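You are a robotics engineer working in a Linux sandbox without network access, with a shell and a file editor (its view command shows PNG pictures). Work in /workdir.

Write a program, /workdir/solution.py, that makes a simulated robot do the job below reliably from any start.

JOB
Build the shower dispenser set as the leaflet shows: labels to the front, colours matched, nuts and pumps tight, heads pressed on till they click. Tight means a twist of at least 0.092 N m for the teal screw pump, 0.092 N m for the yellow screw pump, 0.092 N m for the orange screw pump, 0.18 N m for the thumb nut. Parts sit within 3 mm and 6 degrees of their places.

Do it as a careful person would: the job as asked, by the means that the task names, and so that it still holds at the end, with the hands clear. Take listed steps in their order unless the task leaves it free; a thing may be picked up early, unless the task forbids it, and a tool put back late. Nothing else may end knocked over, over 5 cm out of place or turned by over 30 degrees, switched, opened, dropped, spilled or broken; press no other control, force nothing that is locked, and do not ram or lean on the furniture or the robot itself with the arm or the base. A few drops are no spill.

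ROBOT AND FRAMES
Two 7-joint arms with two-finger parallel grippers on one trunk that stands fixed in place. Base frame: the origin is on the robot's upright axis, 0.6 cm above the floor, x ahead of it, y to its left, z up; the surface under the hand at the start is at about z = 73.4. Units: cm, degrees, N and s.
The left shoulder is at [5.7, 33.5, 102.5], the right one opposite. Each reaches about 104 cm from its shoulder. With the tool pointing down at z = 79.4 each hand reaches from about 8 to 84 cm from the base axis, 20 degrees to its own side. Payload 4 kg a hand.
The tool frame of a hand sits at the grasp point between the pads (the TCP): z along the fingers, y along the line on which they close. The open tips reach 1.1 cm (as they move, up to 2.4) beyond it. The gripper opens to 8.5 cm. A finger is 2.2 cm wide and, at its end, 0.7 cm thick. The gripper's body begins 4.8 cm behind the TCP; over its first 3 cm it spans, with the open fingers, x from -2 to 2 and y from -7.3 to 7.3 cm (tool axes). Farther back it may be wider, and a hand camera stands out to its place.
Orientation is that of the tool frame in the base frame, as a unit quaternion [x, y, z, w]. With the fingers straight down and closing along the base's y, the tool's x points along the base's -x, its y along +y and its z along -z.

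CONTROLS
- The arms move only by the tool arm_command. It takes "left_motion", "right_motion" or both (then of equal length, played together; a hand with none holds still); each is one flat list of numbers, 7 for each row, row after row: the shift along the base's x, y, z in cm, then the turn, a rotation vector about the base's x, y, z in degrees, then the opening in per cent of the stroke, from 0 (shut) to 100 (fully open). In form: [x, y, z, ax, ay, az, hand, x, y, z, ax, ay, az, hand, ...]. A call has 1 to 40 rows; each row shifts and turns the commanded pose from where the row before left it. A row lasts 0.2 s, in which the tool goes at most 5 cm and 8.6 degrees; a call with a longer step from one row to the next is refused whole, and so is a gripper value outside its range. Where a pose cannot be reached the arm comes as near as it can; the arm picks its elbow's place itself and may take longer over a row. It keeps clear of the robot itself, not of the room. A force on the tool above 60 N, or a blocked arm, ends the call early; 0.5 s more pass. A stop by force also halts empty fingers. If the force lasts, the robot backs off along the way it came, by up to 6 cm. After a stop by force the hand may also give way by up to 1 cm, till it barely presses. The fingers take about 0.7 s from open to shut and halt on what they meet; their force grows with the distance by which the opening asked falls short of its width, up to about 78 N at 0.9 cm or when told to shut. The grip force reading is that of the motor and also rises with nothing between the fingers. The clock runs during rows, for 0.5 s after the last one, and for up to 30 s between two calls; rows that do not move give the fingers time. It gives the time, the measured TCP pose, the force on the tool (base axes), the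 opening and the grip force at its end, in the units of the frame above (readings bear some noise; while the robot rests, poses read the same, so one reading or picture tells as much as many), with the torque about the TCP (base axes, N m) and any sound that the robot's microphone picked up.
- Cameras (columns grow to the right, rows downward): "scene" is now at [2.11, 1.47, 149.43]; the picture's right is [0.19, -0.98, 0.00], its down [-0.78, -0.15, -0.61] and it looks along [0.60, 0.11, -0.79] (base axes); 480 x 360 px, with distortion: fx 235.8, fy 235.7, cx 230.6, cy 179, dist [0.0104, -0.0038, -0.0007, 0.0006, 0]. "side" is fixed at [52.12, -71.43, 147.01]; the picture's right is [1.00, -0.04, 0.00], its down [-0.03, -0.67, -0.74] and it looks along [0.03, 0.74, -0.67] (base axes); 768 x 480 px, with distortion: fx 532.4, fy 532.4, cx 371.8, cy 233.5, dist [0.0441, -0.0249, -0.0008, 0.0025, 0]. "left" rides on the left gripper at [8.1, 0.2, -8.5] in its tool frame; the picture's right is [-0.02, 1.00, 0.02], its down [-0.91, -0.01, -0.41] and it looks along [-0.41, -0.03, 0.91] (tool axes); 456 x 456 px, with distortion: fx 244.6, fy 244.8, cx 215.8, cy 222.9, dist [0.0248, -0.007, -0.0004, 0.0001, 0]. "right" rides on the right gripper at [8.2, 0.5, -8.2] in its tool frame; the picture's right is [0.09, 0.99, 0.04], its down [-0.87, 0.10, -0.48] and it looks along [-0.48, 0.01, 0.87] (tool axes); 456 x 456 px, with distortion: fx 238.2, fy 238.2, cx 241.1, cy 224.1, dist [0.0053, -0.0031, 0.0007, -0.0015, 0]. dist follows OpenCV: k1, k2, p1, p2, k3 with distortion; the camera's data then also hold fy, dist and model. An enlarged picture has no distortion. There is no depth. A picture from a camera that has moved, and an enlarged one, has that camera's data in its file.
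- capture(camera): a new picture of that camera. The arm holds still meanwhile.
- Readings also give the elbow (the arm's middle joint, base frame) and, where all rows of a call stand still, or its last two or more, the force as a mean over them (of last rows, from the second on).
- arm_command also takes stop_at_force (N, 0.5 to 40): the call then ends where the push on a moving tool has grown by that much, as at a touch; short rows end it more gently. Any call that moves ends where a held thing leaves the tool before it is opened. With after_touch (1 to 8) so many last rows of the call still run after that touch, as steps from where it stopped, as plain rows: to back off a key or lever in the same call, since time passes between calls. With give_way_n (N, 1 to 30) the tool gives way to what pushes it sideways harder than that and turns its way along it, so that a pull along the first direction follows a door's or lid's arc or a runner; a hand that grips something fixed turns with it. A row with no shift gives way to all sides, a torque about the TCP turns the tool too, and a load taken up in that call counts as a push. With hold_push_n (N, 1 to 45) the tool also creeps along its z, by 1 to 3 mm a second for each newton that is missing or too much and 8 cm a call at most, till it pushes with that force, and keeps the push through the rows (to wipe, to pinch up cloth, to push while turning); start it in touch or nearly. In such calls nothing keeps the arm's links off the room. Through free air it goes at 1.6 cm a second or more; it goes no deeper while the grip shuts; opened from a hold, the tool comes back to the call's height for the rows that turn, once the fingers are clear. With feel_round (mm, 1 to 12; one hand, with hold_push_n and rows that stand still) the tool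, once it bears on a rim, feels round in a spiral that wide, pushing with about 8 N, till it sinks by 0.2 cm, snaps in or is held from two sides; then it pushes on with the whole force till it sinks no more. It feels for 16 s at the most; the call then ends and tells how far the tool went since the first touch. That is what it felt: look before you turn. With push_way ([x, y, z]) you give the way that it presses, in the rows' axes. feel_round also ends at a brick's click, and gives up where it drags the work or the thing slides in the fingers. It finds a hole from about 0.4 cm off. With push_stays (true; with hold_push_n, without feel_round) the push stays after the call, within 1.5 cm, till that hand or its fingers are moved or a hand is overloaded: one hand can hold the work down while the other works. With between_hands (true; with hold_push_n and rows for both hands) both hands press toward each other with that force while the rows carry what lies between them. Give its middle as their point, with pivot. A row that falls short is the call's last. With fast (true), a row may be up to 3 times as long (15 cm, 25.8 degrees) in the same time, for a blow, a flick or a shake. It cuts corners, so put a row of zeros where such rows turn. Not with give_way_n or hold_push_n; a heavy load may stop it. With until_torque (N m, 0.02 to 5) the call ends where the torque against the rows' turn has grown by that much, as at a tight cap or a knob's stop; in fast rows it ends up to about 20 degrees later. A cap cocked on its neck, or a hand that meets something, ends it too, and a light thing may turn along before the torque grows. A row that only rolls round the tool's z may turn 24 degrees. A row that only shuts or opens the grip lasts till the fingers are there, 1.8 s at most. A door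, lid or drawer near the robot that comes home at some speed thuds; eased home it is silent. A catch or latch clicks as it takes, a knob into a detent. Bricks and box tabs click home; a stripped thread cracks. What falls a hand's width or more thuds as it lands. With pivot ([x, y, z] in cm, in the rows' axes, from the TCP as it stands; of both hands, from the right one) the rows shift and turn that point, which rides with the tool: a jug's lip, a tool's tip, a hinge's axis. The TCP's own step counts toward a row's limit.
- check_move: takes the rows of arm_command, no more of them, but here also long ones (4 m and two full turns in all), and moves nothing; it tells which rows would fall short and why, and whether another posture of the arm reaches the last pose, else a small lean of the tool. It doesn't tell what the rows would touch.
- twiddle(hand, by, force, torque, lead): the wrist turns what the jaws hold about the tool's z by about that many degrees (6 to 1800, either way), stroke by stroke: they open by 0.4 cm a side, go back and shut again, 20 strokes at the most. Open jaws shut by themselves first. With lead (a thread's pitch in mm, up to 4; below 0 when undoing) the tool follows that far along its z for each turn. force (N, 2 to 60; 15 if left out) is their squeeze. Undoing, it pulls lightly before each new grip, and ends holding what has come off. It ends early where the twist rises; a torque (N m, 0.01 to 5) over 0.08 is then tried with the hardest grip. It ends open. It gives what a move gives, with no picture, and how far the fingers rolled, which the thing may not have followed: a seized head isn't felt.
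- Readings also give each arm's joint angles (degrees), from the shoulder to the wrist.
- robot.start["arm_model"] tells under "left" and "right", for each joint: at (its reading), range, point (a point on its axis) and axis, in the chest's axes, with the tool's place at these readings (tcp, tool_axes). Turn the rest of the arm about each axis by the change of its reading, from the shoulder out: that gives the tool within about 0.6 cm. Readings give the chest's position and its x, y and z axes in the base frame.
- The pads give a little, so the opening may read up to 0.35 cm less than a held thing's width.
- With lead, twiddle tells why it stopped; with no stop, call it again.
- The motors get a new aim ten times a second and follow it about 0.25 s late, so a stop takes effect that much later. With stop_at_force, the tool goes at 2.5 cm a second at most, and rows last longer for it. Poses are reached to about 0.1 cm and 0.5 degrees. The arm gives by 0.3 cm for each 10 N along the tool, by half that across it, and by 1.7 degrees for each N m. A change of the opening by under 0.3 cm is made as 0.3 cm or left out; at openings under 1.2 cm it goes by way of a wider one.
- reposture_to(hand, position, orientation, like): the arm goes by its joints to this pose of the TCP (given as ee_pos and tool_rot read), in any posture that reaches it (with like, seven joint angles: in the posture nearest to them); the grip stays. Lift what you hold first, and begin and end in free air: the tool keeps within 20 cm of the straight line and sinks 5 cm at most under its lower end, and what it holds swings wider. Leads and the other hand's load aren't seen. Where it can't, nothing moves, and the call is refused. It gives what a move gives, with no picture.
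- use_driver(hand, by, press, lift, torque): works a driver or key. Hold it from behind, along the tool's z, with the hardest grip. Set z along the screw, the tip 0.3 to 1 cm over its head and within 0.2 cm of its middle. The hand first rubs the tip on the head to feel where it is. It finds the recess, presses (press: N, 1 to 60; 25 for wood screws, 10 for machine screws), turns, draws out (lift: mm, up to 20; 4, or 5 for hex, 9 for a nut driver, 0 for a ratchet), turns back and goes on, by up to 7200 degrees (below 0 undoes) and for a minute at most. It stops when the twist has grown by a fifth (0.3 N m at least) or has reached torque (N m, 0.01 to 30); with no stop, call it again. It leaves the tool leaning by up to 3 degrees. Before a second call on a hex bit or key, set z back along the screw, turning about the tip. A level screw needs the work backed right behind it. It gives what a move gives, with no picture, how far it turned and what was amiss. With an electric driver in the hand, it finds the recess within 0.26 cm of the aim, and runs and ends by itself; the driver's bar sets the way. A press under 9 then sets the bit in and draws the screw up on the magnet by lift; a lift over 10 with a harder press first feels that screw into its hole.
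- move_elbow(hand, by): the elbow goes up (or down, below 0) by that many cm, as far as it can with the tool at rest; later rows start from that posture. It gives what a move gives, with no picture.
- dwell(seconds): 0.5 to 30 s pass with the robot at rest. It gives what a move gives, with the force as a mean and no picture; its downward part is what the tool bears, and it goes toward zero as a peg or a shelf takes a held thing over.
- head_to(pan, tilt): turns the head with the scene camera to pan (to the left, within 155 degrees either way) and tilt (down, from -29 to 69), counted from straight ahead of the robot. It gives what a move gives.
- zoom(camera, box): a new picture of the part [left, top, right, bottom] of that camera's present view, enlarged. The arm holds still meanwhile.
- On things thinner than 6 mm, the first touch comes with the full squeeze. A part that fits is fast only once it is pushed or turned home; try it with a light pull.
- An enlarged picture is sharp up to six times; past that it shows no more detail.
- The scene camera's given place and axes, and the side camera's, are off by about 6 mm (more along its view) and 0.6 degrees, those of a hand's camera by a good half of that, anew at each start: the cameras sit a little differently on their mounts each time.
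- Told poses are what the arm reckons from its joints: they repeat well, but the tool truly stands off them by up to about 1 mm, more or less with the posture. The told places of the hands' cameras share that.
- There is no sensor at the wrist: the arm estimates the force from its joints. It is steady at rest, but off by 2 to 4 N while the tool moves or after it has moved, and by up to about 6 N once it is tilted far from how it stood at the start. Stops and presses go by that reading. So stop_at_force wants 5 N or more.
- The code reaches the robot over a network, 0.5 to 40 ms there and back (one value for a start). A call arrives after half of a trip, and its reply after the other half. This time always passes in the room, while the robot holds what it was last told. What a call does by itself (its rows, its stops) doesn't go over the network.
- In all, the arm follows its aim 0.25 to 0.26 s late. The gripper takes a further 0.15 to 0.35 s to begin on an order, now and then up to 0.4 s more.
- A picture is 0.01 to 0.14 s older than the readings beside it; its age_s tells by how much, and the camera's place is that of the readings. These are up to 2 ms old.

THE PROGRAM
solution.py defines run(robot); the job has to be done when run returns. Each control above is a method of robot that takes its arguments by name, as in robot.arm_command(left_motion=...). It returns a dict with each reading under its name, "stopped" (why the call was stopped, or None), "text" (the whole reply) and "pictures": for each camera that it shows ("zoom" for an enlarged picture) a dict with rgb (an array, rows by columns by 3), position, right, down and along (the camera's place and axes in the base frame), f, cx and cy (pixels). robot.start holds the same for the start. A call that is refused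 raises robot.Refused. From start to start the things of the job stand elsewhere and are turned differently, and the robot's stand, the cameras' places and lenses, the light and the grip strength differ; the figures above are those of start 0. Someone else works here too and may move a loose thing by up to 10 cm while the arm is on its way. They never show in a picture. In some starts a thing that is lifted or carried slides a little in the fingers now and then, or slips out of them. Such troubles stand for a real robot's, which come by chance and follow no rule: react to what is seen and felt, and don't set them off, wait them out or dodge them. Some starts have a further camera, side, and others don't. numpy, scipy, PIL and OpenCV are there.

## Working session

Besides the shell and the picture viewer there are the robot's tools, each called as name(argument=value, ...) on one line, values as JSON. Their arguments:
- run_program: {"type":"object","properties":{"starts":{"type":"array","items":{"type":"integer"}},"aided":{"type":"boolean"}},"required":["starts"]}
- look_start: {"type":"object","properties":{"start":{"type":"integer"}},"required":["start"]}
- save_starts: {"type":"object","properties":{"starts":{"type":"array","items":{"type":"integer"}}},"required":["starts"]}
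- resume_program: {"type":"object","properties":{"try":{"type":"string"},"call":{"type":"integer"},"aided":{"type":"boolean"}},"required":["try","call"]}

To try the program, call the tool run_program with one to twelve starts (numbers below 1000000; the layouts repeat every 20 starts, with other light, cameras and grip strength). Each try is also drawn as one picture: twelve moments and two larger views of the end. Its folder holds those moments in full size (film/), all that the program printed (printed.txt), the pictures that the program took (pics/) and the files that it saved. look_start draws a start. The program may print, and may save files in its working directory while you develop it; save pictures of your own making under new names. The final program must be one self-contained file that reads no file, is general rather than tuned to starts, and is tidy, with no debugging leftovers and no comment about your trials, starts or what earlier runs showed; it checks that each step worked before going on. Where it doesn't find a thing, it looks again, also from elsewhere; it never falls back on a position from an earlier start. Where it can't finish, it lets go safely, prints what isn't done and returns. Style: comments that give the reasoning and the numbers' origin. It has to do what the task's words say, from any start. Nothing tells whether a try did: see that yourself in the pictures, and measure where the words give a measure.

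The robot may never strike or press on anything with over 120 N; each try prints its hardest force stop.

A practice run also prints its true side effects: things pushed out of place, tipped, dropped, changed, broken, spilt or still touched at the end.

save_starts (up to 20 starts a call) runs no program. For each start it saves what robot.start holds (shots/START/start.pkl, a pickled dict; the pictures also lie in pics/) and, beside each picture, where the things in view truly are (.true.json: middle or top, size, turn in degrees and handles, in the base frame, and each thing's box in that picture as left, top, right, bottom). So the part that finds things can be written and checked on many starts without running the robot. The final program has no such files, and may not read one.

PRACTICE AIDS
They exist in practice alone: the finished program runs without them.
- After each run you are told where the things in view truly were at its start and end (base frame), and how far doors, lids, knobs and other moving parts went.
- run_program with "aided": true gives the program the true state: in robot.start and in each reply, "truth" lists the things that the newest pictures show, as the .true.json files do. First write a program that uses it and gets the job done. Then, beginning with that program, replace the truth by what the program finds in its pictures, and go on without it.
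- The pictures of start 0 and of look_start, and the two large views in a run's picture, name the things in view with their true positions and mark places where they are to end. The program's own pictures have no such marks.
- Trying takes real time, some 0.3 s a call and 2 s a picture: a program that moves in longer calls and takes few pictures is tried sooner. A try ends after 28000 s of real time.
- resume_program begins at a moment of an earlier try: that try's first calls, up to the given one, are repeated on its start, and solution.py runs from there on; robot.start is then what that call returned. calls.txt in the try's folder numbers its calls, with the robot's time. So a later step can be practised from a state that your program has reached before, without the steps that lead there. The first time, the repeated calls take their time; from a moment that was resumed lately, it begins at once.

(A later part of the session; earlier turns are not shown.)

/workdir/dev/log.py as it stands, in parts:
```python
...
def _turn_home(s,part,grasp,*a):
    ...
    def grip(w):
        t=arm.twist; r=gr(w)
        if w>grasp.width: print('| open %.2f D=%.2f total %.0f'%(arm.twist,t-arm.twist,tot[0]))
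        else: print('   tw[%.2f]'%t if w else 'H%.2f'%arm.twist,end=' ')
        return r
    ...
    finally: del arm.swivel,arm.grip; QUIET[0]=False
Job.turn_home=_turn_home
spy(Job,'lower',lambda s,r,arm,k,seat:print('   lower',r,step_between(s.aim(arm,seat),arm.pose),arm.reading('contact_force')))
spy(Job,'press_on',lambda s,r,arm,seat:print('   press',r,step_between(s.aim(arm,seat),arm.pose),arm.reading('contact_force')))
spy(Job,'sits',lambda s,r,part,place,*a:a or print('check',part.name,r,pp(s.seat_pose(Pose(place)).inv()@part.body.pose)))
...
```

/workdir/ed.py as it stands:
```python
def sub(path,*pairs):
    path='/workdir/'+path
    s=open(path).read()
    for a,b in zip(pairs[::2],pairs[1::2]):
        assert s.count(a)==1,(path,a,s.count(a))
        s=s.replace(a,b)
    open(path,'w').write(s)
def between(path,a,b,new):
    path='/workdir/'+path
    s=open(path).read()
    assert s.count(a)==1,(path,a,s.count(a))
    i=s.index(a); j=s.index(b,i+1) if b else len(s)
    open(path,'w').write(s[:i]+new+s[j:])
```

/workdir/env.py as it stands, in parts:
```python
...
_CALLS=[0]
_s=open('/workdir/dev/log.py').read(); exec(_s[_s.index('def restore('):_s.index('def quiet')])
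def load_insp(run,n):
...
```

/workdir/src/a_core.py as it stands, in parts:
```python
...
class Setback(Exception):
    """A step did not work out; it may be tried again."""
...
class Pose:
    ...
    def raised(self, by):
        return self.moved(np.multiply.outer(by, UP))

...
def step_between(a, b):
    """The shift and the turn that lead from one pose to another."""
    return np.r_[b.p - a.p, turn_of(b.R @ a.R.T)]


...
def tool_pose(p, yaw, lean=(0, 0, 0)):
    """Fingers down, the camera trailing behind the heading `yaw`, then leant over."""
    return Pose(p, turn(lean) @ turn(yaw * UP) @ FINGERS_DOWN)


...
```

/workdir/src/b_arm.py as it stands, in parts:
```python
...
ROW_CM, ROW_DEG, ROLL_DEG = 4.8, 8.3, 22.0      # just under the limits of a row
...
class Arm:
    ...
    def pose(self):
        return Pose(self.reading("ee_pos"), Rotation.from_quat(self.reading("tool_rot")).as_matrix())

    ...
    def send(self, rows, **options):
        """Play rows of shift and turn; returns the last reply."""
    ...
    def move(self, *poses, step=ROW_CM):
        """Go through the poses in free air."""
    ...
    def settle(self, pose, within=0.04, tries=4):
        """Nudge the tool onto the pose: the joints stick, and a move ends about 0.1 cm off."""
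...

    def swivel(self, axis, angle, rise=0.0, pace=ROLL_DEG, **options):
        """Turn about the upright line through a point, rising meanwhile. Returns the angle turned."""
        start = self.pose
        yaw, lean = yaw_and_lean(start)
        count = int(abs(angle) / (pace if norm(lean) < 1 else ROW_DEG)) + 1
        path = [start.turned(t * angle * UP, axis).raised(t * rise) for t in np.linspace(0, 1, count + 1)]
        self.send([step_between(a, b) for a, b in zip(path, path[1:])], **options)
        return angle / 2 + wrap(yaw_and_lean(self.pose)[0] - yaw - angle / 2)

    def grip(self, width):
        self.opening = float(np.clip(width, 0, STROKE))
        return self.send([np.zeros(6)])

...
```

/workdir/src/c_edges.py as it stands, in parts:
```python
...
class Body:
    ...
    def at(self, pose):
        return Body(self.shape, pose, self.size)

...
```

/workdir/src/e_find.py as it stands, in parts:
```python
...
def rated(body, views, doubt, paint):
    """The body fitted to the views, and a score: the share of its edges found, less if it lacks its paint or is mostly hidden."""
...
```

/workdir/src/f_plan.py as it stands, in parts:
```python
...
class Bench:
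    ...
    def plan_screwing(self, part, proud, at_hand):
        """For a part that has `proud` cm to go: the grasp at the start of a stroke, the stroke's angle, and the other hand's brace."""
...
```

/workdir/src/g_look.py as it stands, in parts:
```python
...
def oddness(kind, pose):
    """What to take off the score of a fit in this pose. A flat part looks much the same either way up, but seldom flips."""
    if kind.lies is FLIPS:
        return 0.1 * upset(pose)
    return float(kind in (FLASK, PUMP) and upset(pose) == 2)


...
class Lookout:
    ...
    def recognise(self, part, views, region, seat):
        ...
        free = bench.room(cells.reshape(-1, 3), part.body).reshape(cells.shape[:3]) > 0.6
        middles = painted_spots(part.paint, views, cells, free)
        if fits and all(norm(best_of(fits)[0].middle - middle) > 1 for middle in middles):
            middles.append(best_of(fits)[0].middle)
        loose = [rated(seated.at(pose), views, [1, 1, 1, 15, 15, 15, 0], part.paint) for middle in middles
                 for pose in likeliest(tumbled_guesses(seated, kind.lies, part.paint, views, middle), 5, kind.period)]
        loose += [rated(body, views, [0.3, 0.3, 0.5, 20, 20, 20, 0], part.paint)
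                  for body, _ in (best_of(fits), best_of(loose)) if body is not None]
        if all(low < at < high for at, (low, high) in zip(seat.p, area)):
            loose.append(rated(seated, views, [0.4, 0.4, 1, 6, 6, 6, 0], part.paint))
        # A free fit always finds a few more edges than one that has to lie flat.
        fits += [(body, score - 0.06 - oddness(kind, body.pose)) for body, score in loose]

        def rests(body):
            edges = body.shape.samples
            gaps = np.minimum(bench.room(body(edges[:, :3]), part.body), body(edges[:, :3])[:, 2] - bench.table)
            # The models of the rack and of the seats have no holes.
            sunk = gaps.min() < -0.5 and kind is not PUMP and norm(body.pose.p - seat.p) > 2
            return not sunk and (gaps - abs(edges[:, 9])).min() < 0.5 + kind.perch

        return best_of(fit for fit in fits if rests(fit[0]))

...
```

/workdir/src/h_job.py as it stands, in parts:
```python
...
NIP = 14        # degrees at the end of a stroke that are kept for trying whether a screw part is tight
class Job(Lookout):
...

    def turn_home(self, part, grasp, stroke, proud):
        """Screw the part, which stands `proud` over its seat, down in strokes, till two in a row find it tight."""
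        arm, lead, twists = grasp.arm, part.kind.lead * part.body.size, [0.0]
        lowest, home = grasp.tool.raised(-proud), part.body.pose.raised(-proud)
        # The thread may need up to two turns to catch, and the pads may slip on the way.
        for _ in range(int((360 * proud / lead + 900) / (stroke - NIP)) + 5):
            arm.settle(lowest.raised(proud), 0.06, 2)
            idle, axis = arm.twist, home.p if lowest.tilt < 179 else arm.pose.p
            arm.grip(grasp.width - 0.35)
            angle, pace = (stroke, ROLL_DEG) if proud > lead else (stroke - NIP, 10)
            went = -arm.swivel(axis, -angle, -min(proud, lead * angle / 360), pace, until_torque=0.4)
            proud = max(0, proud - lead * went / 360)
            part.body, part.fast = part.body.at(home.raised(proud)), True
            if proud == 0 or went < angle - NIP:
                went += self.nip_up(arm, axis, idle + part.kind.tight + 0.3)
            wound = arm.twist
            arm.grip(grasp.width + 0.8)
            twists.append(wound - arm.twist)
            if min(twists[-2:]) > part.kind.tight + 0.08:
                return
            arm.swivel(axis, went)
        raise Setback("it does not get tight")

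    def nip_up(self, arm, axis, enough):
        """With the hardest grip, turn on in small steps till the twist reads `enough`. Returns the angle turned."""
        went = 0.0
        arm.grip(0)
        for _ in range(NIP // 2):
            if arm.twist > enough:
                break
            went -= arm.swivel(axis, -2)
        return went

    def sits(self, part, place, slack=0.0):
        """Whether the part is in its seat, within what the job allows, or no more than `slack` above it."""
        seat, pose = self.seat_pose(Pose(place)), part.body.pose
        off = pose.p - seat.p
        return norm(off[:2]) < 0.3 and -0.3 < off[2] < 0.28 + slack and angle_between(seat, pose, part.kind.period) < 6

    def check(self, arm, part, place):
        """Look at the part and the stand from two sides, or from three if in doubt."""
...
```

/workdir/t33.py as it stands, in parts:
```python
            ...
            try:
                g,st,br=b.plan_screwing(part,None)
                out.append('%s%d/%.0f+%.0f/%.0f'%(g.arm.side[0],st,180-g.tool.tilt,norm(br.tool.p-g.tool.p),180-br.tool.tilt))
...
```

```bash
cd /workdir && grep "tw\[\|^screw\|^check\|lower\|press \|  #\|^teal" runs/027_start105/log.txt | grep -v "stop_at_force\|snap" | sed 's/  */ /g' | cut -c1-260
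```

```text
 lower True [ 0.02 -0.01 0.01 0.08 0.02 0.05] [0.4 0.1 1.4]
screw right 260 lean 0 proud 0.60 brace 17/10
 tw[-0.14] 260:-0.13<124><-67> | open 0.00 D=-0.13 total 260
 tw[0.01] 260:-0.10<123><41> | open -0.10 D=0.00 total 521
 tw[0.11] 260:-0.05<123><149> | open -0.11 D=0.06 total 780
 tw[0.05] 260:0.11<123><-103> | open 0.06 D=0.05 total 1041
 tw[-0.09] 260:-0.14<123><5> | open -0.15 D=0.01 total 1301
 tw[-0.03] 260:-0.04<122><113> | open -0.03 D=-0.01 total 1561
 tw[-0.23] 260:-0.03<123><-139> | open -0.18 D=0.15 total 1821
 tw[-0.06] 260:-0.03<122><-31> | open -0.07 D=0.04 total 2081
 tw[-0.01] 184!:0.04<120><-162> H0.06 1:0.32<120><-163> 2:0.37<120><-164> 3:0.29<120><-164> 2:0.24<120><-165> 2:0.24<120><-165> 2:0.17<120><-165> 2:0.08<120><-165> | open -0.08 D=0.16 total 2279
 tw[0.01] 145!:0.08<121><-164> H0.08 2:0.34<121><-166> 2:0.31<121><-167> 2:0.26<121><-167> 2:0.22<121><-168> 2:0.12<121><-168> 2:0.14<121><-168> 2:0.09<120><-168> | open -0.24 D=0.33 total 2437
 tw[0.06] 246:-0.13<122><-167> H-0.20 2:-0.24<121><-167> 2:-0.10<121><-167> 2:0.10<121><-167> 2:0.25<121><-167> 2:0.33<121><-168> 2:0.43<121><-168> 2:0.34<121><-168> | open -0.01 D=0.35 total 2696
check first thumb nut True [-0. 0.07 0.05] yaw -0 tilt 1
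 lower True [ 0.01 0.01 -0.02 -0.1 0.35 0.02] [ 0.1 -0.9 3.3]
screw left 260 lean 0 proud 0.57 brace 22/0
 tw[-0.01] 260:0.00<121><28> | open 0.08 D=-0.08 total 260
 tw[-0.11] 260:-0.07<120><136> | open -0.04 D=-0.03 total 520
 tw[-0.10] 260:-0.23<121><-116> | open -0.22 D=-0.01 total 781
 tw[0.11] 260:0.01<120><-8> | open -0.08 D=0.09 total 1041
 tw[-0.26] 260:0.03<120><100> | open 0.01 D=0.02 total 1301
 tw[-0.08] 260:0.00<120><-152> | open -0.01 D=0.01 total 1561
 tw[0.01] 260:0.00<120><-44> | open 0.02 D=-0.02 total 1821
 tw[-0.12] 246:-0.13<120><77> | open -0.14 D=0.01 total 2067
 tw[-0.11] 167!:-0.09<120><-54> H-0.04 2:0.19<120><-56> 2:0.26<120><-57> 2:0.39<119><-59> | open -0.11 D=0.50 total 2240
 tw[-0.13] 246:0.05<120><-59> H-0.09 1:0.33<120><-59> 2:0.28<120><-60> 2:-0.14<120><-60> 2:-0.05<120><-60> 2:0.13<120><-60> 2:0.12<120><-60> 2:0.12<120><-60> | open -0.03 D=0.15 total 2500
 tw[-0.14] 175!:-0.16<120><-60> H-0.14 1:0.17<120><-60> 2:0.15<120><-60> 2:0.28<120><-60> 2:0.08<120><-61> 2:0.10<120><-61> 2:0.05<120><-61> 2:0.21<120><-61> | open 0.03 D=0.18 total 2688
 tw[-0.17] 246:0.18<120><-61> H0.25 1:0.38<120><-60> | open 0.01 D=0.37 total 2936
 tw[-0.09] 99!:0.05<120><-61> H0.04 1:0.37<120><-61> 2:0.43<119><-63> | open 0.05 D=0.38 total 3038
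check second thumb nut True [-0.04 -0.04 0.04] yaw -0 tilt 1
 lower True [ 0.02 0.01 -0.01 0.08 0.06 0.11] [0.9 0.3 3.2]
screw right 260 lean 0 proud 0.73 brace 17/10
 tw[-0.03] 260:-0.19<119><-72> | open -0.23 D=0.04 total 260
 tw[-0.11] 260:-0.18<119><28> | open -0.19 D=0.01 total 520
 tw[0.02] 260:-0.14<119><128> | open -0.15 D=0.01 total 780
 tw[-0.14] 246:0.12<119><-56> H0.03 2:0.34<118><-56> | open 0.01 D=0.33 total 1028
 tw[0.03] 246:0.14<118><-56> H0.14 1:0.26<118><-57> 2:0.30<118><-57> 2:0.24<118><-56> 2:0.03<118><-56> 2:0.08<118><-56> 2:0.03<118><-56> 2:-0.02<118><-56> | open -0.12 D=0.10 total 1287
 tw[0.00] 245:0.17<118><-56> H0.19 1:0.26<118><-57> 2:0.16<118><-57> 2:0.26<118><-57> 2:0.23<118><-57> 2:0.16<118><-57> 2:0.16<118><-56> 2:0.10<118><-56> | open 0.04 D=0.06 total 1546
 tw[-0.18] 24!:0.07<118><-55> H0.01 2:-0.03<118><-56> 1:0.29<118><-57> | open -0.05 D=0.34 total 1573
 tw[0.09] 246:0.02<118><-56> H-0.01 2:0.22<118><-57> 2:0.25<118><-57> 2:0.15<118><-57> 2:0.16<118><-57> 2:0.09<118><-56> 2:0.00<118><-56> 2:0.02<118><-56> | open -0.06 D=0.08 total 1833
 tw[0.04] 246:0.08<118><-57> H0.02 2:0.26<118><-57> 2:0.20<118><-57> 2:0.08<118><-57> 2:0.02<118><-57> 2:0.06<118><-57> 2:0.16<118><-56> 2:0.22<118><-56> | open -0.03 D=0.25 total 2093
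 tw[-0.02] 246:0.14<118><-56> H0.10 2:0.32<118><-57> 2:0.27<118><-57> 2:0.34<118><-57> 2:0.26<118><-57> 2:0.15<118><-56> 2:0.12<118><-56> 2:-0.01<118><-56> | open -0.11 D=0.10 total 2353
 tw[0.11] 246:0.10<118><-57> H0.03 1:0.33<118><-57> 2:0.26<118><-57> 2:0.27<118><-57> 2:0.20<118><-57> 2:0.20<118><-56> 2:0.33<118><-56> 2:0.27<118><-56> | open 0.12 D=0.15 total 2613
 tw[-0.05] 246:0.22<118><-57> H0.16 2:0.47<118><-57> | open 0.09 D=0.38 total 2861
teal pump: it does not get tight
teal pump(1) 0.01; teal pump(0) 0.11; best 0.32; inspect fit029 teal pump None
teal pump(1) 0.10; teal pump(0) 0.59; best 0.59; inspect fit030 teal pump [59.83 0.19 84.63] yaw 0 tilt 0
teal pump(1) 0.00; teal pump(0) 0.13; best 0.44; inspect fit031 teal pump [59.94 0.23 84.68] yaw 116 tilt 0
screw right 260 lean 0 proud 0.01 brace 17/10
 tw[-0.08] 177!:-0.11<116><-52> H-0.05 2:-0.04<116><-54> 2:0.05<116><-56> 2:0.08<116><-58> 2:0.41<115><-59> | open -0.04 D=0.45 total 184
 tw[0.08] 246:0.08<115><-59> H0.02 1:0.22<115><-59> 2:0.22<115><-59> 2:0.20<115><-59> 2:0.19<115><-59> 2:0.32<115><-59> 2:0.13<115><-59> 2:0.04<116><-59> | open -0.07 D=0.11 total 444
 tw[-0.01] 246:0.26<116><-59> H0.09 2:0.32<116><-59> 2:0.44<116><-59> | open 0.08 D=0.36 total 693
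 tw[-0.08] 10!:-0.39<116><-50> H-0.31 2:-0.25<116><-52> 2:-0.12<116><-53> 2:-0.07<116><-55> 2:-0.05<116><-58> 2:0.07<116><-59> 2:-0.02<116><-59> 2:0.00<116><-59> | open -0.21 D=0.21 total 716
check teal pump True [0.01 0. 0.02] yaw 0 tilt 1
 lower True [ 0.05 0.05 -0.01 0.06 -0.06 -0.33] [-1.3 -0.7 3.7]
screw right 260 lean 0 proud 0.73 brace 12/40
 tw[-0.03] 260:-0.02<116><-173> | open 0.00 D=-0.02 total 260
 tw[-0.09] 260:-0.04<116><-74> | open 0.06 D=-0.10 total 520
 tw[-0.05] 261:0.00<116><26> | open -0.08 D=0.08 total 781
 tw[-0.15] 190!:-0.03<115><-155> H-0.02 2:-0.11<115><-157> 1:0.30<114><-158> | open -0.10 D=0.40 total 974
 tw[-0.16] 105!:-0.01<114><-149> H0.05 2:-0.05<114><-151> 2:0.15<114><-152> 2:0.20<114><-154> 2:0.12<114><-157> 2:0.21<114><-158> 2:0.19<114><-158> 2:0.13<114><-158> | open -0.17 D=0.30 total 1092
check yellow pump True [-0.02 0.02 0.05] yaw -90 tilt 0
 lower True [-0.01 -0. -0.01 -0.05 -0.07 -0.09] [0. 0.6 1.1]
screw left 260 lean 0 proud 0.72 brace 17/10
 tw[-0.09] 260:-0.08<114><-106> | open -0.03 D=-0.05 total 260
 tw[-0.13] 260:0.01<114><-6> | open 0.01 D=0.00 total 520
 tw[0.04] 260:-0.07<114><95> | open -0.05 D=-0.02 total 780
 tw[-0.01] 245:0.30<111><-91> H0.28 2:0.47<111><-91> | open -0.13 D=0.60 total 1028
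 tw[0.05] 246:0.01<112><-90> H0.05 1:0.19<111><-91> 2:0.34<111><-91> 2:0.36<111><-91> 2:0.39<111><-91> 3:0.19<111><-91> 2:0.10<111><-91> 2:0.12<110><-91> | open -0.11 D=0.23 total 1287
check orange pump True [ 0.01 -0. -0.03] yaw -30 tilt 0
 press True [-0.03 -0.03 0.04 0.49 0.16 -0.06] [ 0.4 -0.1 1.1]
check teal head True [-0.03 0.03 0.1 ] yaw 0 tilt 1
 press True [ 0.06 0.07 -0.04 -0.27 -0.24 0.07] [0.9 0.8 5.5]
check yellow head True [-0.02 -0. 0.07] yaw 0 tilt 0
 press True [ 0.03 -0.03 0.01 0.18 0.07 0.02] [-0.3 1.2 2.1]
check orange head True [-0.02 0.03 0.08] yaw 0 tilt 1
```

```bash
cd /workdir && cat > dev/x8.py <<'E'
def run(robot):
    job=Job(robot); S=[];O=[];W=[];W5=[];I=[]
    for arm in job.arms:
        arm.move(tool_pose([52,20*arm.sign,104],180))
        for k in range(6):
            arm.swivel(arm.pose.p,76); I.append(arm.twist); arm.swivel(arm.pose.p,-60,pace=10); s=[]
            for _ in range(8):
                arm.swivel(arm.pose.p,-2); s.append(arm.twist)
            arm.grip(8.5-k%2); O.append(arm.twist); S.append(s)
        w=[]
        for _ in range(6): arm.send([np.zeros(6)]); w.append(arm.twist)
        W.append(np.std(w,ddof=1)); w=[]
        for _ in range(6): arm.send([np.zeros(6)]*5); w.append(arm.twist)
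        W5.append(np.std(w,ddof=1))
    S=np.array(S); print(S[:4]); print('white',np.array(W),np.array(W5),'std %.3f'%S.std(),'means',S[:6].mean().round(2),S[6:].mean().round(2),np.mean(I[:6]).round(2),np.mean(I[6:]).round(2),'std of stroke means %.3f'%S.mean(1).std(),'diff by lag',np.array([(S[:,l:]-S[:,:-l]).std()/1.414 for l in (1,2,3,5,7)]))
E
./mk x8
```

```text
(no output)
```

run_program(starts=[105,113], aided=true)

```text
start 105: the program ran to its end; ended at 163 s after 158 calls; force stops 0; side effects: none; picture: runs/028_start105/film.png
truly, at the start (base frame, cm): dispenser stand middle [59.3, 7.0, 79.9], turned 123.0 degrees; shampoo refill flask middle [69.8, 35.5, 79.6], turned 84.0 degrees; conditioner refill flask middle [84.6, 36.5, 79.6], turned -123.0 degrees; shower gel refill flask middle [49.4, 30.1, 79.6], turned -162.0 degrees; lock bar middle [58.2, 35.7, 75.9], turned 112.0 degrees; drip dish middle [40.9, 17.8, 75.0], turned -93.0 degrees; bamboo drip grid middle [40.4, -9.6, 75.0], turned -94.0 degrees; thumb nut middle [44.8, -14.8, 74.9], turned 62.0 degrees; thumb nut middle [43.8, -29.3, 74.9], turned 170.0 degrees; teal screw pump middle [70.6, -21.7, 81.4], turned 8.0 degrees; yellow screw pump middle [67.7, -27.0, 81.4], turned 61.0 degrees; orange screw pump middle [64.7, -32.3, 81.4], turned 71.0 degrees; teal pump head middle [51.4, -27.6, 75.2], turned -105.0 degrees; yellow pump head middle [51.0, -18.8, 75.2], turned -68.0 degrees; orange pump head middle [50.4, -23.3, 75.2], turned -56.0 degrees; pump rack middle [67.7, -27.0, 79.1], turned -119.0 degrees
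truly, at the end (base frame, cm): dispenser stand middle [59.3, 7.0, 79.9], turned 123.0 degrees; shampoo refill flask middle [69.8, 35.5, 79.6], turned 84.0 degrees; conditioner refill flask middle [84.6, 36.5, 79.6], turned -123.0 degrees; shower gel refill flask middle [49.4, 30.1, 79.6], turned -162.0 degrees; lock bar middle [58.2, 35.7, 75.9], turned 112.0 degrees; drip dish middle [40.9, 17.8, 75.0], turned -93.0 degrees; bamboo drip grid middle [40.4, -9.6, 75.0], turned -94.0 degrees; thumb nut middle [44.8, -14.8, 74.9], turned 62.0 degrees; thumb nut middle [43.8, -29.3, 74.9], turned 170.0 degrees; teal screw pump middle [70.6, -21.7, 81.4], turned 8.0 degrees; yellow screw pump middle [67.7, -27.0, 81.4], turned 61.0 degrees; orange screw pump middle [64.7, -32.3, 81.4], turned 71.0 degrees; teal pump head middle [51.4, -27.6, 75.2], turned -105.0 degrees; yellow pump head middle [51.0, -18.8, 75.2], turned -68.0 degrees; orange pump head middle [50.4, -23.3, 75.2], turned -56.0 degrees; pump rack middle [67.7, -27.0, 79.1], turned -119.0 degrees
[[-0.02  0.    0.02  0.1  -0.07  0.05 -0.14 -0.02]
 [ 0.04  0.02 -0.01 -0.04 -0.09  0.09  0.04  0.12]
 [-0.01  0.08  0.1   0.07  0.03  0.06  0.01  0.  ]
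 [-0.05  0.01  0.04  0.04 -0.05  0.02  0.03 -0.13]]
white [0.01 0.01] [0.01 0.02] std 0.087 means 0.0 -0.01 -0.07 0.02 std of stroke means 0.057 diff by lag [0.06 0.06 0.07 0.08 0.08]

start 113: the program ran to its end; ended at 162 s after 158 calls; force stops 0; side effects: none; picture: runs/028_start113/film.png
truly, at the start (base frame, cm): dispenser stand middle [49.7, 5.4, 80.8], turned -101.0 degrees; shampoo refill flask middle [70.0, 38.4, 80.4], turned -96.0 degrees; conditioner refill flask middle [37.4, 17.7, 80.4], turned -69.0 degrees; shower gel refill flask middle [55.6, 36.6, 80.4], turned 16.0 degrees; lock bar middle [47.2, 39.9, 76.2], turned -72.0 degrees; drip dish middle [67.2, 5.3, 75.3], turned -108.0 degrees; bamboo drip grid middle [33.2, 0.3, 75.3], turned 71.0 degrees; thumb nut middle [29.5, -20.8, 75.2], turned -56.0 degrees; thumb nut middle [30.4, -30.0, 75.2], turned -112.0 degrees; teal screw pump middle [62.6, -29.5, 82.4], turned -141.0 degrees; yellow screw pump middle [61.1, -16.4, 82.4], turned -163.0 degrees; orange screw pump middle [61.8, -22.9, 82.4], turned -74.0 degrees; teal pump head middle [45.5, -19.1, 75.6], turned 119.0 degrees; yellow pump head middle [35.4, -33.3, 75.6], turned -132.0 degrees; orange pump head middle [41.0, -22.9, 75.6], turned -135.0 degrees; lock bar rest middle [47.1, 39.6, 75.3], turned -76.0 degrees
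truly, at the end (base frame, cm): dispenser stand middle [49.7, 5.4, 80.8], turned -101.0 degrees; shampoo refill flask middle [70.0, 38.4, 80.4], turned -96.0 degrees; conditioner refill flask middle [37.4, 17.7, 80.4], turned -69.0 degrees; shower gel refill flask middle [55.6, 36.6, 80.4], turned 16.0 degrees; lock bar middle [47.2, 39.9, 76.2], turned -72.0 degrees; drip dish middle [67.2, 5.3, 75.3], turned -108.0 degrees; bamboo drip grid middle [33.2, 0.3, 75.3], turned 71.0 degrees; thumb nut middle [29.5, -20.8, 75.2], turned -56.0 degrees; thumb nut middle [30.4, -30.0, 75.2], turned -112.0 degrees; teal screw pump middle [62.6, -29.5, 82.4], turned -141.0 degrees; yellow screw pump middle [61.1, -16.4, 82.4], turned -163.0 degrees; orange screw pump middle [61.8, -22.9, 82.4], turned -74.0 degrees; teal pump head middle [45.5, -19.1, 75.6], turned 119.0 degrees; yellow pump head middle [35.4, -33.3, 75.6], turned -132.0 degrees; orange pump head middle [41.0, -22.9, 75.6], turned -135.0 degrees; pump rack middle [61.8, -22.9, 79.9], turned -84.0 degrees
[[ 0.   -0.08 -0.02  0.09  0.09  0.07 -0.01 -0.02]
 [ 0.14  0.    0.06 -0.01  0.01  0.   -0.01 -0.06]
 [ 0.11 -0.1   0.02  0.06  0.03 -0.03  0.12 -0.02]
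 [ 0.03  0.03  0.   -0.02  0.01 -0.06 -0.03 -0.07]]
white [0.01 0.01] [0.01 0.01] std 0.092 means 0.01 -0.14 0.02 -0.1 std of stroke means 0.076 diff by lag [0.06 0.05 0.06 0.06 0.05]
```

```bash
cd /workdir && python - <<'E'
from ed import *
between('src/h_job.py','    def turn_home(self, part, grasp, stroke, proud):','    def sits(','''    def turn_home(self, part, grasp, stroke, proud):
        """Screw the part, which stands `proud` over its seat, down in strokes, till two in a row find it tight.

        A stop by torque would turn the hand back a little and so undo the part. The twist is
        limited by a moderate grip instead, in which the pads slip.
        """
        arm, lead, twists = grasp.arm, part.kind.lead * part.body.size, [0.0]
        lowest, home = grasp.tool.raised(-proud), part.body.pose.raised(-proud)
        tight = max(part.kind.tight, 0.14)      # less can't be told from a part that turns freely
        # The thread may need up to two turns to catch.
        for _ in range(int((360 * proud / lead + 900) / (stroke - NIP)) + 5):
            arm.settle(lowest.raised(proud), 0.06, 2)
            axis, went = home.p if lowest.tilt < 179 else arm.pose.p, 0.0
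            if twists[-1] < tight:
                arm.grip(grasp.width - 0.35)
                angle, pace = (stroke, ROLL_DEG) if proud > lead else (stroke - NIP, 10)
                went = -arm.swivel(axis, -angle, -min(proud, lead * angle / 360), pace)
                proud = max(0, proud - lead * went / 360)
                part.body, part.fast = part.body.at(home.raised(proud)), True
            if proud:
                arm.grip(grasp.width + 0.8)
            else:
                twists.append(self.nip_up(arm, axis, grasp.width))
            if min(twists[-2:]) > tight:
                return
            arm.swivel(axis, went)
        raise Setback("it does not get tight")

    def nip_up(self, arm, axis, width):
        """With the hardest grip turn on in small steps, let go and turn back. Returns the highest twist that the part took."""
        def twist_after(angle):
            arm.swivel(axis, angle)
            return arm.twist

        arm.grip(0)
        wound = [twist_after(-2)]
        while len(wound) < NIP / 2 and wound[-1] < 0.5:       # far more is not needed, and might strip the thread
            wound.append(twist_after(-2))
        arm.grip(width + 0.8)
        # Each move puts the reading off by another 0.06 N m, so the highest of seven is 0.08 too high. The open hand gives the zero.
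        return max(wound) - 0.08 - np.mean([twist_after(len(wound) / 2) for _ in range(4)])

''')
sub('src/b_arm.py','def swivel(self, axis, angle, rise=0.0, pace=ROLL_DEG, **options):','def swivel(self, axis, angle, rise=0.0, pace=ROLL_DEG):',
'''        self.send([step_between(a, b) for a, b in zip(path, path[1:])], **options)
''','''        if stop := self.send([step_between(a, b) for a, b in zip(path, path[1:])])["stopped"]:
            raise Setback(f"the {self.side} arm was stopped: {stop}")
''')
sub('dev/log.py',"print('| open %.2f D=%.2f total %.0f'%(arm.twist,t-arm.twist,tot[0]))","print('| total %.0f'%tot[0],end='')","Job.turn_home=_turn_home\n","Job.turn_home=_turn_home\nspy(Job,'nip_up',lambda s,r,*a:print(' NIP %.2f'%r))\n",
"print('   tw[%.2f]'%t if w else 'H%.2f'%arm.twist,end=' ')","print(' tw' if w else ' H',end=' ')")
sub('t33.py','plan_screwing(part,None)','plan_screwing(part,0,None)')
E
./mk x1; python t17.py 024_start105:109,024_start105:110,024_start105:111 024_start113:64,024_start113:65 2>&1 | tail; cat t17.py
```

```text
05 109 teal pump close 0.53 [49.76  9.84 84.66] yaw 102 tilt 0 12s
Traceback (most recent call last):
  File "/workdir/t17.py", line 4, in <module>
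    for n in map(int,ns.split(',')) if ns else [int(f[-7:-4]) for f in sorted(glob.glob(f'runs/{run}/insp*.pkl'))]:
             ^^^^^^^^^^^^^^^^^^^^^^^^^^^^^^^^^^^^^^^^^^^^^^^^^^^^^^^^^^^^^^^^^^^^^^^^^^^^^^^^^^^^^^^^^^^^^^^^^^^^^
ValueError: invalid literal for int() with base 10: '024_start105:110'
from env import *
for a in sys.argv[1:]:
  run,_,ns=a.partition(':')
  for n in map(int,ns.split(',')) if ns else [int(f[-7:-4]) for f in sorted(glob.glob(f'runs/{run}/insp*.pkl'))]:
    job,part,views,region,seat=load_insp(run,n); t=time.process_time()
    b,q=job.recognise(part,views,region,seat)
    print(run[-2:],n,part.name,'wide' if part.body is None else 'close','%.2f'%q,b and pp(b.pose),'%.0fs'%(time.process_time()-t),flush=True)
```

```bash
cd /workdir && python t17.py 024_start105:110,111,112 024_start113:64,65,70,72 027_start105 2>&1 | tail -12; ls runs/024_start110/insp* | head -3; grep -n "inspect" runs/024_start110/log.txt | head -5 | cut -c1-200
```

```text
05 110 teal pump wide 0.60 [49.74  9.86 84.65] yaw 0 tilt 0 13s
05 111 teal pump wide 0.43 [49.82  9.92 84.68] yaw 0 tilt 0 11s
05 112 teal pump close 0.49 [49.75  9.85 84.65] yaw 7 tilt 0 12s
13 64 lock bar wide 0.61 [47.26 39.97 75.94] yaw 109 tilt 0 14s
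13 65 lock bar close 0.82 [47.23 40.01 75.94] yaw 109 tilt 0 11s
13 70 lock bar close 0.82 [47.24 40.02 75.89] yaw 109 tilt 0 11s
13 72 lock bar close 0.79 [47.25 40.   75.95] yaw 109 tilt 0 16s
05 29 teal pump close 0.32 [59.97  0.24 84.71] yaw 116 tilt 0 10s
05 30 teal pump wide 0.59 [59.83  0.19 84.63] yaw 0 tilt 0 12s
05 31 teal pump close 0.44 [59.94  0.23 84.68] yaw 116 tilt 0 10s
runs/024_start110/insp034.pkl
runs/024_start110/insp045.pkl
runs/024_start110/insp057.pkl
56:yellow flask(1) 0.33; best 0.35; inspect fit034 yellow flask [58.3  12.37 73.4 ] yaw 43 tilt 0
75:orange flask(1) 0.52; best 0.52; inspect fit045 orange flask [50.51 48.54 73.37] yaw 73 tilt 0
96:lock bar(1) 0.05; lock bar(0) 0.00; best 0.05; inspect fit057 lock bar None
97:lock bar(1) 0.15; lock bar(0) 0.14; best -0.05; inspect fit058 lock bar None
98:lock bar(1) 0.21; lock bar(0) 0.14; best 0.14; inspect fit059 lock bar None
```

View /workdir/runs/027_start105/fit029.jpg

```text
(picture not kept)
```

```bash
cd /workdir && python - <<'E'
from ed import *
sub('src/g_look.py','''        if all(low < at < high for at, (low, high) in zip(seat.p, area)):
            loose.append(rated(seated, views, [0.4, 0.4, 1, 6, 6, 6, 0], part.paint))
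        # A free fit always finds a few more edges than one that has to lie flat.
        fits += [(body, score - 0.06 - oddness(kind, body.pose)) for body, score in loose]
''','''        # A free fit always finds a few more edges than one that has to lie flat.
        fits += [(body, score - 0.06 - oddness(kind, body.pose)) for body, score in loose]
        if all(low < at < high for at, (low, high) in zip(seat.p, area)):
            fits.append(rated(seated, views, [0.4, 0.4, 1, 6, 6, 6, 0], part.paint))
''')
E
./mk x1
```

```text
(no output)
```

run_program(starts=[127,130,137,138,124,133])

```text
start 127: the program ran to its end; ended at 2059 s after 1213 calls; force stops 0; side effects: none; picture: runs/029_start127/film.png
truly, at the start (base frame, cm): dispenser stand middle [65.5, 22.4, 79.3], turned -71.0 degrees; shampoo refill flask middle [68.6, 39.5, 79.0], turned 138.0 degrees; conditioner refill flask middle [43.7, -3.3, 79.0], turned -154.0 degrees; shower gel refill flask middle [68.8, 5.6, 79.0], turned -91.0 degrees; lock bar middle [39.7, 28.3, 75.4], turned 71.0 degrees; drip dish middle [58.5, -7.9, 74.4], turned 90.0 degrees; bamboo drip grid middle [49.0, 29.3, 74.4], turned -95.0 degrees; thumb nut middle [58.1, -38.7, 74.3], turned -44.0 degrees; thumb nut middle [43.5, -40.2, 74.3], turned -112.0 degrees; teal screw pump middle [72.4, -25.7, 80.8], turned -103.0 degrees; yellow screw pump middle [73.1, -19.8, 80.8], turned 52.0 degrees; orange screw pump middle [73.8, -13.8, 80.8], turned 10.0 degrees; teal pump head middle [60.3, -21.6, 74.6], turned -40.0 degrees; yellow pump head middle [38.7, -24.8, 74.6], turned 139.0 degrees; orange pump head middle [50.4, -21.9, 74.6], turned -71.0 degrees; lock bar rest middle [39.3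, 28.2, 74.5], turned -92.0 degrees
truly, at the end (base frame, cm): dispenser stand middle [65.5, 22.7, 79.3], turned -72.0 degrees; shampoo refill flask middle [66.2, 29.3, 79.9], turned -73.0 degrees; conditioner refill flask middle [68.1, 23.6, 79.9], turned -73.0 degrees; shower gel refill flask middle [69.9, 17.9, 79.9], turned -73.0 degrees; lock bar middle [68.1, 23.6, 83.6], turned 108.0 degrees; drip dish middle [62.8, 21.9, 75.3], turned 108.0 degrees; bamboo drip grid middle [62.8, 21.9, 75.7], turned -72.0 degrees; thumb nut middle [71.4, 13.5, 84.4], turned 152.0 degrees; thumb nut middle [64.8, 33.7, 84.4], turned 1.0 degrees; teal screw pump middle [66.2, 29.3, 81.4], turned -171.0 degrees; yellow screw pump middle [68.1, 23.6, 81.4], turned -133.0 degrees; orange screw pump middle [69.9, 17.9, 81.4], turned 156.0 degrees; teal pump head middle [65.2, 28.9, 87.1], turned -72.0 degrees; yellow pump head middle [67.1, 23.3, 87.1], turned -71.0 degrees; orange pump head middle [68.9, 17.6, 87.1], turned -72.0 degrees
DONE ['first thumb nut: arm_command was refused: row 2 steps farther than a row can; nothing moved', 'second thumb nut: the right arm fell short of its aim', 'yellow head: it slipped out of the fingers'] 2515s

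start 130: the program ran to its end; ended at 1482 s after 842 calls; force stops 0; side effects: none; picture: runs/029_start130/film.png
truly, at the start (base frame, cm): dispenser stand middle [45.1, -1.3, 78.9], turned -15.0 degrees; shampoo refill flask middle [76.1, 20.9, 78.6], turned 175.0 degrees; conditioner refill flask middle [58.4, 12.4, 78.6], turned -48.0 degrees; shower gel refill flask middle [50.5, 48.5, 78.6], turned -16.0 degrees; lock bar middle [46.0, 25.1, 75.0], turned 123.0 degrees; drip dish middle [32.2, -17.4, 74.0], turned -97.0 degrees; bamboo drip grid middle [35.6, 21.3, 74.0], turned -98.0 degrees; thumb nut middle [51.5, -13.5, 73.9], turned -16.0 degrees; thumb nut middle [37.2, -23.7, 73.9], turned -90.0 degrees; teal screw pump middle [58.1, -26.7, 80.4], turned -34.0 degrees; yellow screw pump middle [56.7, -38.7, 80.4], turned -42.0 degrees; orange screw pump middle [57.4, -32.7, 80.4], turned 140.0 degrees; teal pump head middle [43.3, -25.8, 74.2], turned 138.0 degrees; yellow pump head middle [48.8, -36.4, 74.2], turned 131.0 degrees; orange pump head middle [50.5, -21.7, 74.2], turned -18.0 degrees; pump rack middle [57.4, -32.7, 78.1], turned -97.0 degrees
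truly, at the end (base frame, cm): dispenser stand middle [45.0, -1.5, 78.9], turned -20.0 degrees; shampoo refill flask middle [40.2, 3.1, 79.5], turned -20.0 degrees; conditioner refill flask middle [45.9, 1.1, 79.5], turned -21.0 degrees; shower gel refill flask middle [51.6, -0.9, 79.5], turned -21.0 degrees; lock bar middle [45.9, 1.1, 83.2], turned 160.0 degrees; drip dish middle [44.0, -4.2, 74.9], turned -19.0 degrees; bamboo drip grid middle [43.9, -4.2, 75.3], turned -19.0 degrees; thumb nut middle [56.0, -2.5, 84.0], turned -137.0 degrees; thumb nut middle [35.8, 4.7, 84.0], turned 148.0 degrees; teal screw pump middle [40.2, 3.1, 81.0], turned 23.0 degrees; yellow screw pump middle [45.9, 1.1, 81.0], turned -164.0 degrees; orange screw pump middle [51.6, -0.9, 81.0], turned 107.0 degrees; teal pump head middle [39.9, 2.1, 86.9], turned -19.0 degrees; yellow pump head middle [45.5, 0.1, 86.8], turned -20.0 degrees; orange pump head middle [51.2, -1.9, 86.8], turned -19.0 degrees; pump rack middle [57.4, -32.7, 78.1], turned -97.0 degrees
DONE ['second thumb nut: the right arm fell short of its aim'] 1827s

start 137: the program ran to its end; ended at 1878 s after 1061 calls; force stops 0; side effects: none; picture: runs/029_start137/film.png
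truly, at the start (base frame, cm): dispenser stand middle [61.5, 3.5, 80.9], turned 179.0 degrees; shampoo refill flask middle [40.4, 30.2, 80.6], turned -17.0 degrees; conditioner refill flask middle [64.5, 26.7, 80.6], turned -116.0 degrees; shower gel refill flask middle [40.9, 40.7, 80.6], turned -147.0 degrees; lock bar middle [51.4, 43.6, 76.4], turned -74.0 degrees; drip dish middle [43.2, -4.2, 75.5], turned 98.0 degrees; bamboo drip grid middle [43.1, 19.3, 75.5], turned 158.0 degrees; thumb nut middle [47.9, -20.9, 75.4], turned -98.0 degrees; thumb nut middle [40.4, -24.3, 75.4], turned -65.0 degrees; teal screw pump middle [68.7, -24.3, 82.5], turned -38.0 degrees; yellow screw pump middle [70.7, -11.3, 82.5], turned 38.0 degrees; orange screw pump middle [69.7, -17.8, 82.5], turned 129.0 degrees; teal pump head middle [56.7, -13.6, 75.8], turned -82.0 degrees; yellow pump head middle [56.6, -28.6, 75.8], turned 78.0 degrees; orange pump head middle [57.8, -21.1, 75.8], turned -28.0 degrees; pump rack middle [69.7, -17.8, 80.0], turned -99.0 degrees
truly, at the end (base frame, cm): dispenser stand middle [59.0, 2.5, 80.9], turned 144.0 degrees; shampoo refill flask middle [62.6, -3.9, 81.6], turned 144.0 degrees; conditioner refill flask middle [57.3, 0.1, 81.6], turned 144.0 degrees; shower gel refill flask middle [51.9, 3.9, 81.6], turned 144.0 degrees; lock bar middle [57.3, 0.0, 85.6], turned 144.0 degrees; drip dish middle [60.9, 5.0, 76.5], turned 144.0 degrees; bamboo drip grid middle [61.0, 5.0, 76.9], turned 144.0 degrees; thumb nut middle [47.7, 7.0, 86.5], turned -74.0 degrees; thumb nut middle [66.8, -6.9, 86.5], turned -98.0 degrees; teal screw pump middle [62.6, -3.9, 83.2], turned -26.0 degrees; yellow screw pump middle [57.3, 0.1, 83.2],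 turned 52.0 degrees; orange screw pump middle [51.9, 3.9, 83.2], turned -37.0 degrees; teal pump head middle [52.0, -14.9, 75.8], turned -87.0 degrees; yellow pump head middle [56.6, -28.6, 75.8], turned 78.0 degrees; orange pump head middle [57.8, -21.1, 75.8], turned -28.0 degrees; lock bar rest middle [51.6, 43.2, 75.5], turned -96.0 degrees
FAILED Setback('the orange pump could not be fitted') ['orange pump: it does not get tight']

start 138: the program ran to its end; ended at 1386 s after 712 calls; force stops 0; side effects: the hand isn't clear of disp orange flask; picture: runs/029_start138/film.png
truly, at the start (base frame, cm): dispenser stand middle [60.8, 22.6, 79.9], turned -7.0 degrees; shampoo refill flask middle [59.4, 35.2, 79.6], turned 50.0 degrees; conditioner refill flask middle [72.4, 36.7, 79.6], turned -10.0 degrees; shower gel refill flask middle [38.0, 28.6, 79.6], turned 89.0 degrees; lock bar middle [47.1, 46.0, 75.6], turned 79.0 degrees; drip dish middle [42.2, 13.7, 74.6], turned 90.0 degrees; bamboo drip grid middle [66.5, 8.2, 74.6], turned -155.0 degrees; thumb nut middle [47.2, -2.9, 74.5], turned 56.0 degrees; thumb nut middle [41.3, -11.9, 74.5], turned -112.0 degrees; teal screw pump middle [69.9, -8.1, 81.5], turned -46.0 degrees; yellow screw pump middle [70.7, -21.1, 81.5], turned -87.0 degrees; orange screw pump middle [70.3, -14.6, 81.5], turned 17.0 degrees; teal pump head middle [48.5, -20.9, 74.9], turned -78.0 degrees; yellow pump head middle [60.8, -16.2, 74.9], turned 110.0 degrees; orange pump head middle [56.8, -3.4, 74.9], turned 157.0 degrees; lock bar rest middle [47.0, 45.7, 74.6], turned -107.0 degrees
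truly, at the end (base frame, cm): dispenser stand middle [60.6, 22.7, 79.9], turned -7.0 degrees; shampoo refill flask middle [54.5, 26.4, 80.6], turned -7.0 degrees; conditioner refill flask middle [61.0, 25.6, 80.6], turned -7.0 degrees; shower gel refill flask middle [67.4, 24.8, 80.6], turned -7.0 degrees; lock bar middle [60.9, 25.5, 84.6], turned -7.0 degrees; drip dish middle [60.2, 19.6, 75.6], turned 173.0 degrees; bamboo drip grid middle [60.2, 19.7, 76.0], turned 172.0 degrees; thumb nut middle [49.5, 27.1, 85.5], turned 56.0 degrees; thumb nut middle [72.4, 24.2, 86.2], turned -59.0 degrees; teal screw pump middle [69.9, -8.1, 81.5], turned -46.0 degrees; yellow screw pump middle [70.7, -21.1, 81.5], turned -87.0 degrees; orange screw pump middle [70.3, -14.6, 81.5], turned 17.0 degrees; teal pump head middle [48.5, -20.9, 74.9], turned -78.0 degrees; yellow pump head middle [60.8, -16.2, 74.9], turned 110.0 degrees; orange pump head middle [56.8, -3.4, 74.9], turned 157.0 degrees; leaflet middle [89.4, 10.7, 86.4], turned -101.0 degrees
FAILED Setback('the second thumb nut could not be fitted') ['second thumb nut: the right arm fell short of its aim', 'second thumb nut: the right arm fell short of its aim', 'second thumb nut: the right arm fell short of its aim', 'second thumb nut: the right arm fell short of its aim', 'second thumb nut: the right arm fell short of its aim', 'second thumb nut: the right arm fell short of its aim', 'second thumb nut: the right arm fell short of its aim', 'second thumb nut: the right arm fell short of its aim']

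start 124: the program ran to its end; ended at 1651 s after 745 calls; force stops 0; side effects: the hand isn't clear of disp teal pump; picture: runs/029_start124/film.png
truly, at the start (base frame, cm): dispenser stand middle [61.1, 13.1, 80.5], turned 163.0 degrees; shampoo refill flask middle [64.9, 52.9, 80.1], turned 68.0 degrees; conditioner refill flask middle [36.8, 36.2, 80.1], turned 17.0 degrees; shower gel refill flask middle [65.6, 33.9, 80.1], turned -56.0 degrees; lock bar middle [46.6, 44.5, 76.0], turned -76.0 degrees; drip dish middle [38.6, 19.3, 75.1], turned -93.0 degrees; bamboo drip grid middle [38.1, -0.6, 75.1], turned 84.0 degrees; thumb nut middle [43.1, -11.9, 75.0], turned -165.0 degrees; thumb nut middle [43.5, -22.1, 75.0], turned -60.0 degrees; teal screw pump middle [69.9, -17.2, 82.1], turned 172.0 degrees; yellow screw pump middle [70.9, -23.7, 82.1], turned 152.0 degrees; orange screw pump middle [69.0, -10.7, 82.1], turned -89.0 degrees; teal pump head middle [61.7, -25.1, 75.4], turned -134.0 degrees; yellow pump head middle [58.0, -7.5, 75.4], turned -114.0 degrees; orange pump head middle [61.0, -15.6, 75.4], turned -69.0 degrees; lock bar rest middle [46.4, 44.1, 75.0], turned -90.0 degrees
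truly, at the end (base frame, cm): dispenser stand middle [61.2, 13.1, 80.5], turned 162.0 degrees; shampoo refill flask middle [66.5, 8.2, 81.2], turned 161.0 degrees; conditioner refill flask middle [60.2, 10.2, 81.2], turned 163.0 degrees; shower gel refill flask middle [54.0, 12.2, 81.2], turned 162.0 degrees; lock bar middle [60.3, 10.2, 85.2], turned -18.0 degrees; drip dish middle [62.2, 16.1, 76.1], turned -18.0 degrees; bamboo drip grid middle [62.0, 16.0, 76.6], turned 162.0 degrees; thumb nut middle [49.1, 13.9, 86.1], turned -69.0 degrees; thumb nut middle [71.4, 6.7, 86.1], turned -22.0 degrees; teal screw pump middle [66.5, 8.2, 82.8], turned -94.0 degrees; yellow screw pump middle [70.9, -23.7, 82.1], turned 152.0 degrees; orange screw pump middle [69.0, -10.7, 82.1], turned -89.0 degrees; teal pump head middle [61.7, -25.1, 75.4], turned -134.0 degrees; yellow pump head middle [58.0, -7.5, 75.4], turned -114.0 degrees; orange pump head middle [61.0, -15.6, 75.4], turned -69.0 degrees; leaflet middle [89.1, 19.8, 86.9], turned -82.0 degrees
FAILED Setback('the teal pump could not be fitted') ['teal pump: the right arm fell short of its aim', 'teal pump: the right arm fell short of its aim', 'teal pump: the right arm fell short of its aim', 'teal pump: the right arm fell short of its aim', 'teal pump: the right arm fell short of its aim', 'teal pump: the right arm fell short of its aim', 'teal pump: the right arm fell short of its aim', 'teal pump: the right arm fell short of its aim']

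start 133: the program ran to its end; ended at 1389 s after 811 calls; force stops 0; side effects: none; picture: runs/029_start133/film.png
truly, at the start (base frame, cm): dispenser stand middle [49.7, 5.4, 80.8], turned -101.0 degrees; shampoo refill flask middle [70.0, 38.4, 80.4], turned -96.0 degrees; conditioner refill flask middle [37.4, 17.7, 80.4], turned -69.0 degrees; shower gel refill flask middle [55.6, 36.6, 80.4], turned 16.0 degrees; lock bar middle [47.2, 39.9, 76.2], turned -72.0 degrees; drip dish middle [67.2, 5.3, 75.3], turned -108.0 degrees; bamboo drip grid middle [33.2, 0.3, 75.3], turned 71.0 degrees; thumb nut middle [29.5, -20.8, 75.2], turned -56.0 degrees; thumb nut middle [30.4, -30.0, 75.2], turned -112.0 degrees; teal screw pump middle [62.6, -29.5, 82.4], turned -141.0 degrees; yellow screw pump middle [61.1, -16.4, 82.4], turned -163.0 degrees; orange screw pump middle [61.8, -22.9, 82.4], turned -74.0 degrees; teal pump head middle [45.5, -19.1, 75.6], turned 119.0 degrees; yellow pump head middle [35.4, -33.3, 75.6], turned -132.0 degrees; orange pump head middle [41.0, -22.9, 75.6], turned -135.0 degrees; pump rack middle [61.8, -22.9, 79.9], turned -84.0 degrees
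truly, at the end (base frame, cm): dispenser stand middle [49.8, 5.3, 80.8], turned -102.0 degrees; shampoo refill flask middle [54.1, 11.1, 81.4], turned -103.0 degrees; conditioner refill flask middle [52.7, 4.6, 81.4], turned -103.0 degrees; shower gel refill flask middle [51.3, -1.8, 81.4], turned -103.0 degrees; lock bar middle [52.7, 4.6, 85.5], turned 78.0 degrees; drip dish middle [46.6, 5.9, 76.4], turned -102.0 degrees; bamboo drip grid middle [46.7, 5.9, 76.8], turned 78.0 degrees; thumb nut middle [55.2, 16.2, 86.4], turned -152.0 degrees; thumb nut middle [50.3, -6.9, 86.4], turned 35.0 degrees; teal screw pump middle [54.1, 11.1, 83.0], turned -168.0 degrees; yellow screw pump middle [52.7, 4.6, 83.0], turned -100.0 degrees; orange screw pump middle [51.3, -1.8, 83.0], turned 110.0 degrees; teal pump head middle [52.9, 11.4, 89.4], turned -102.0 degrees; yellow pump head middle [51.6, 4.9, 89.4], turned -102.0 degrees; orange pump head middle [50.2, -1.6, 89.4], turned -102.0 degrees; lock bar rest middle [47.1, 39.6, 75.3], turned -76.0 degrees
DONE [] 1723s
```

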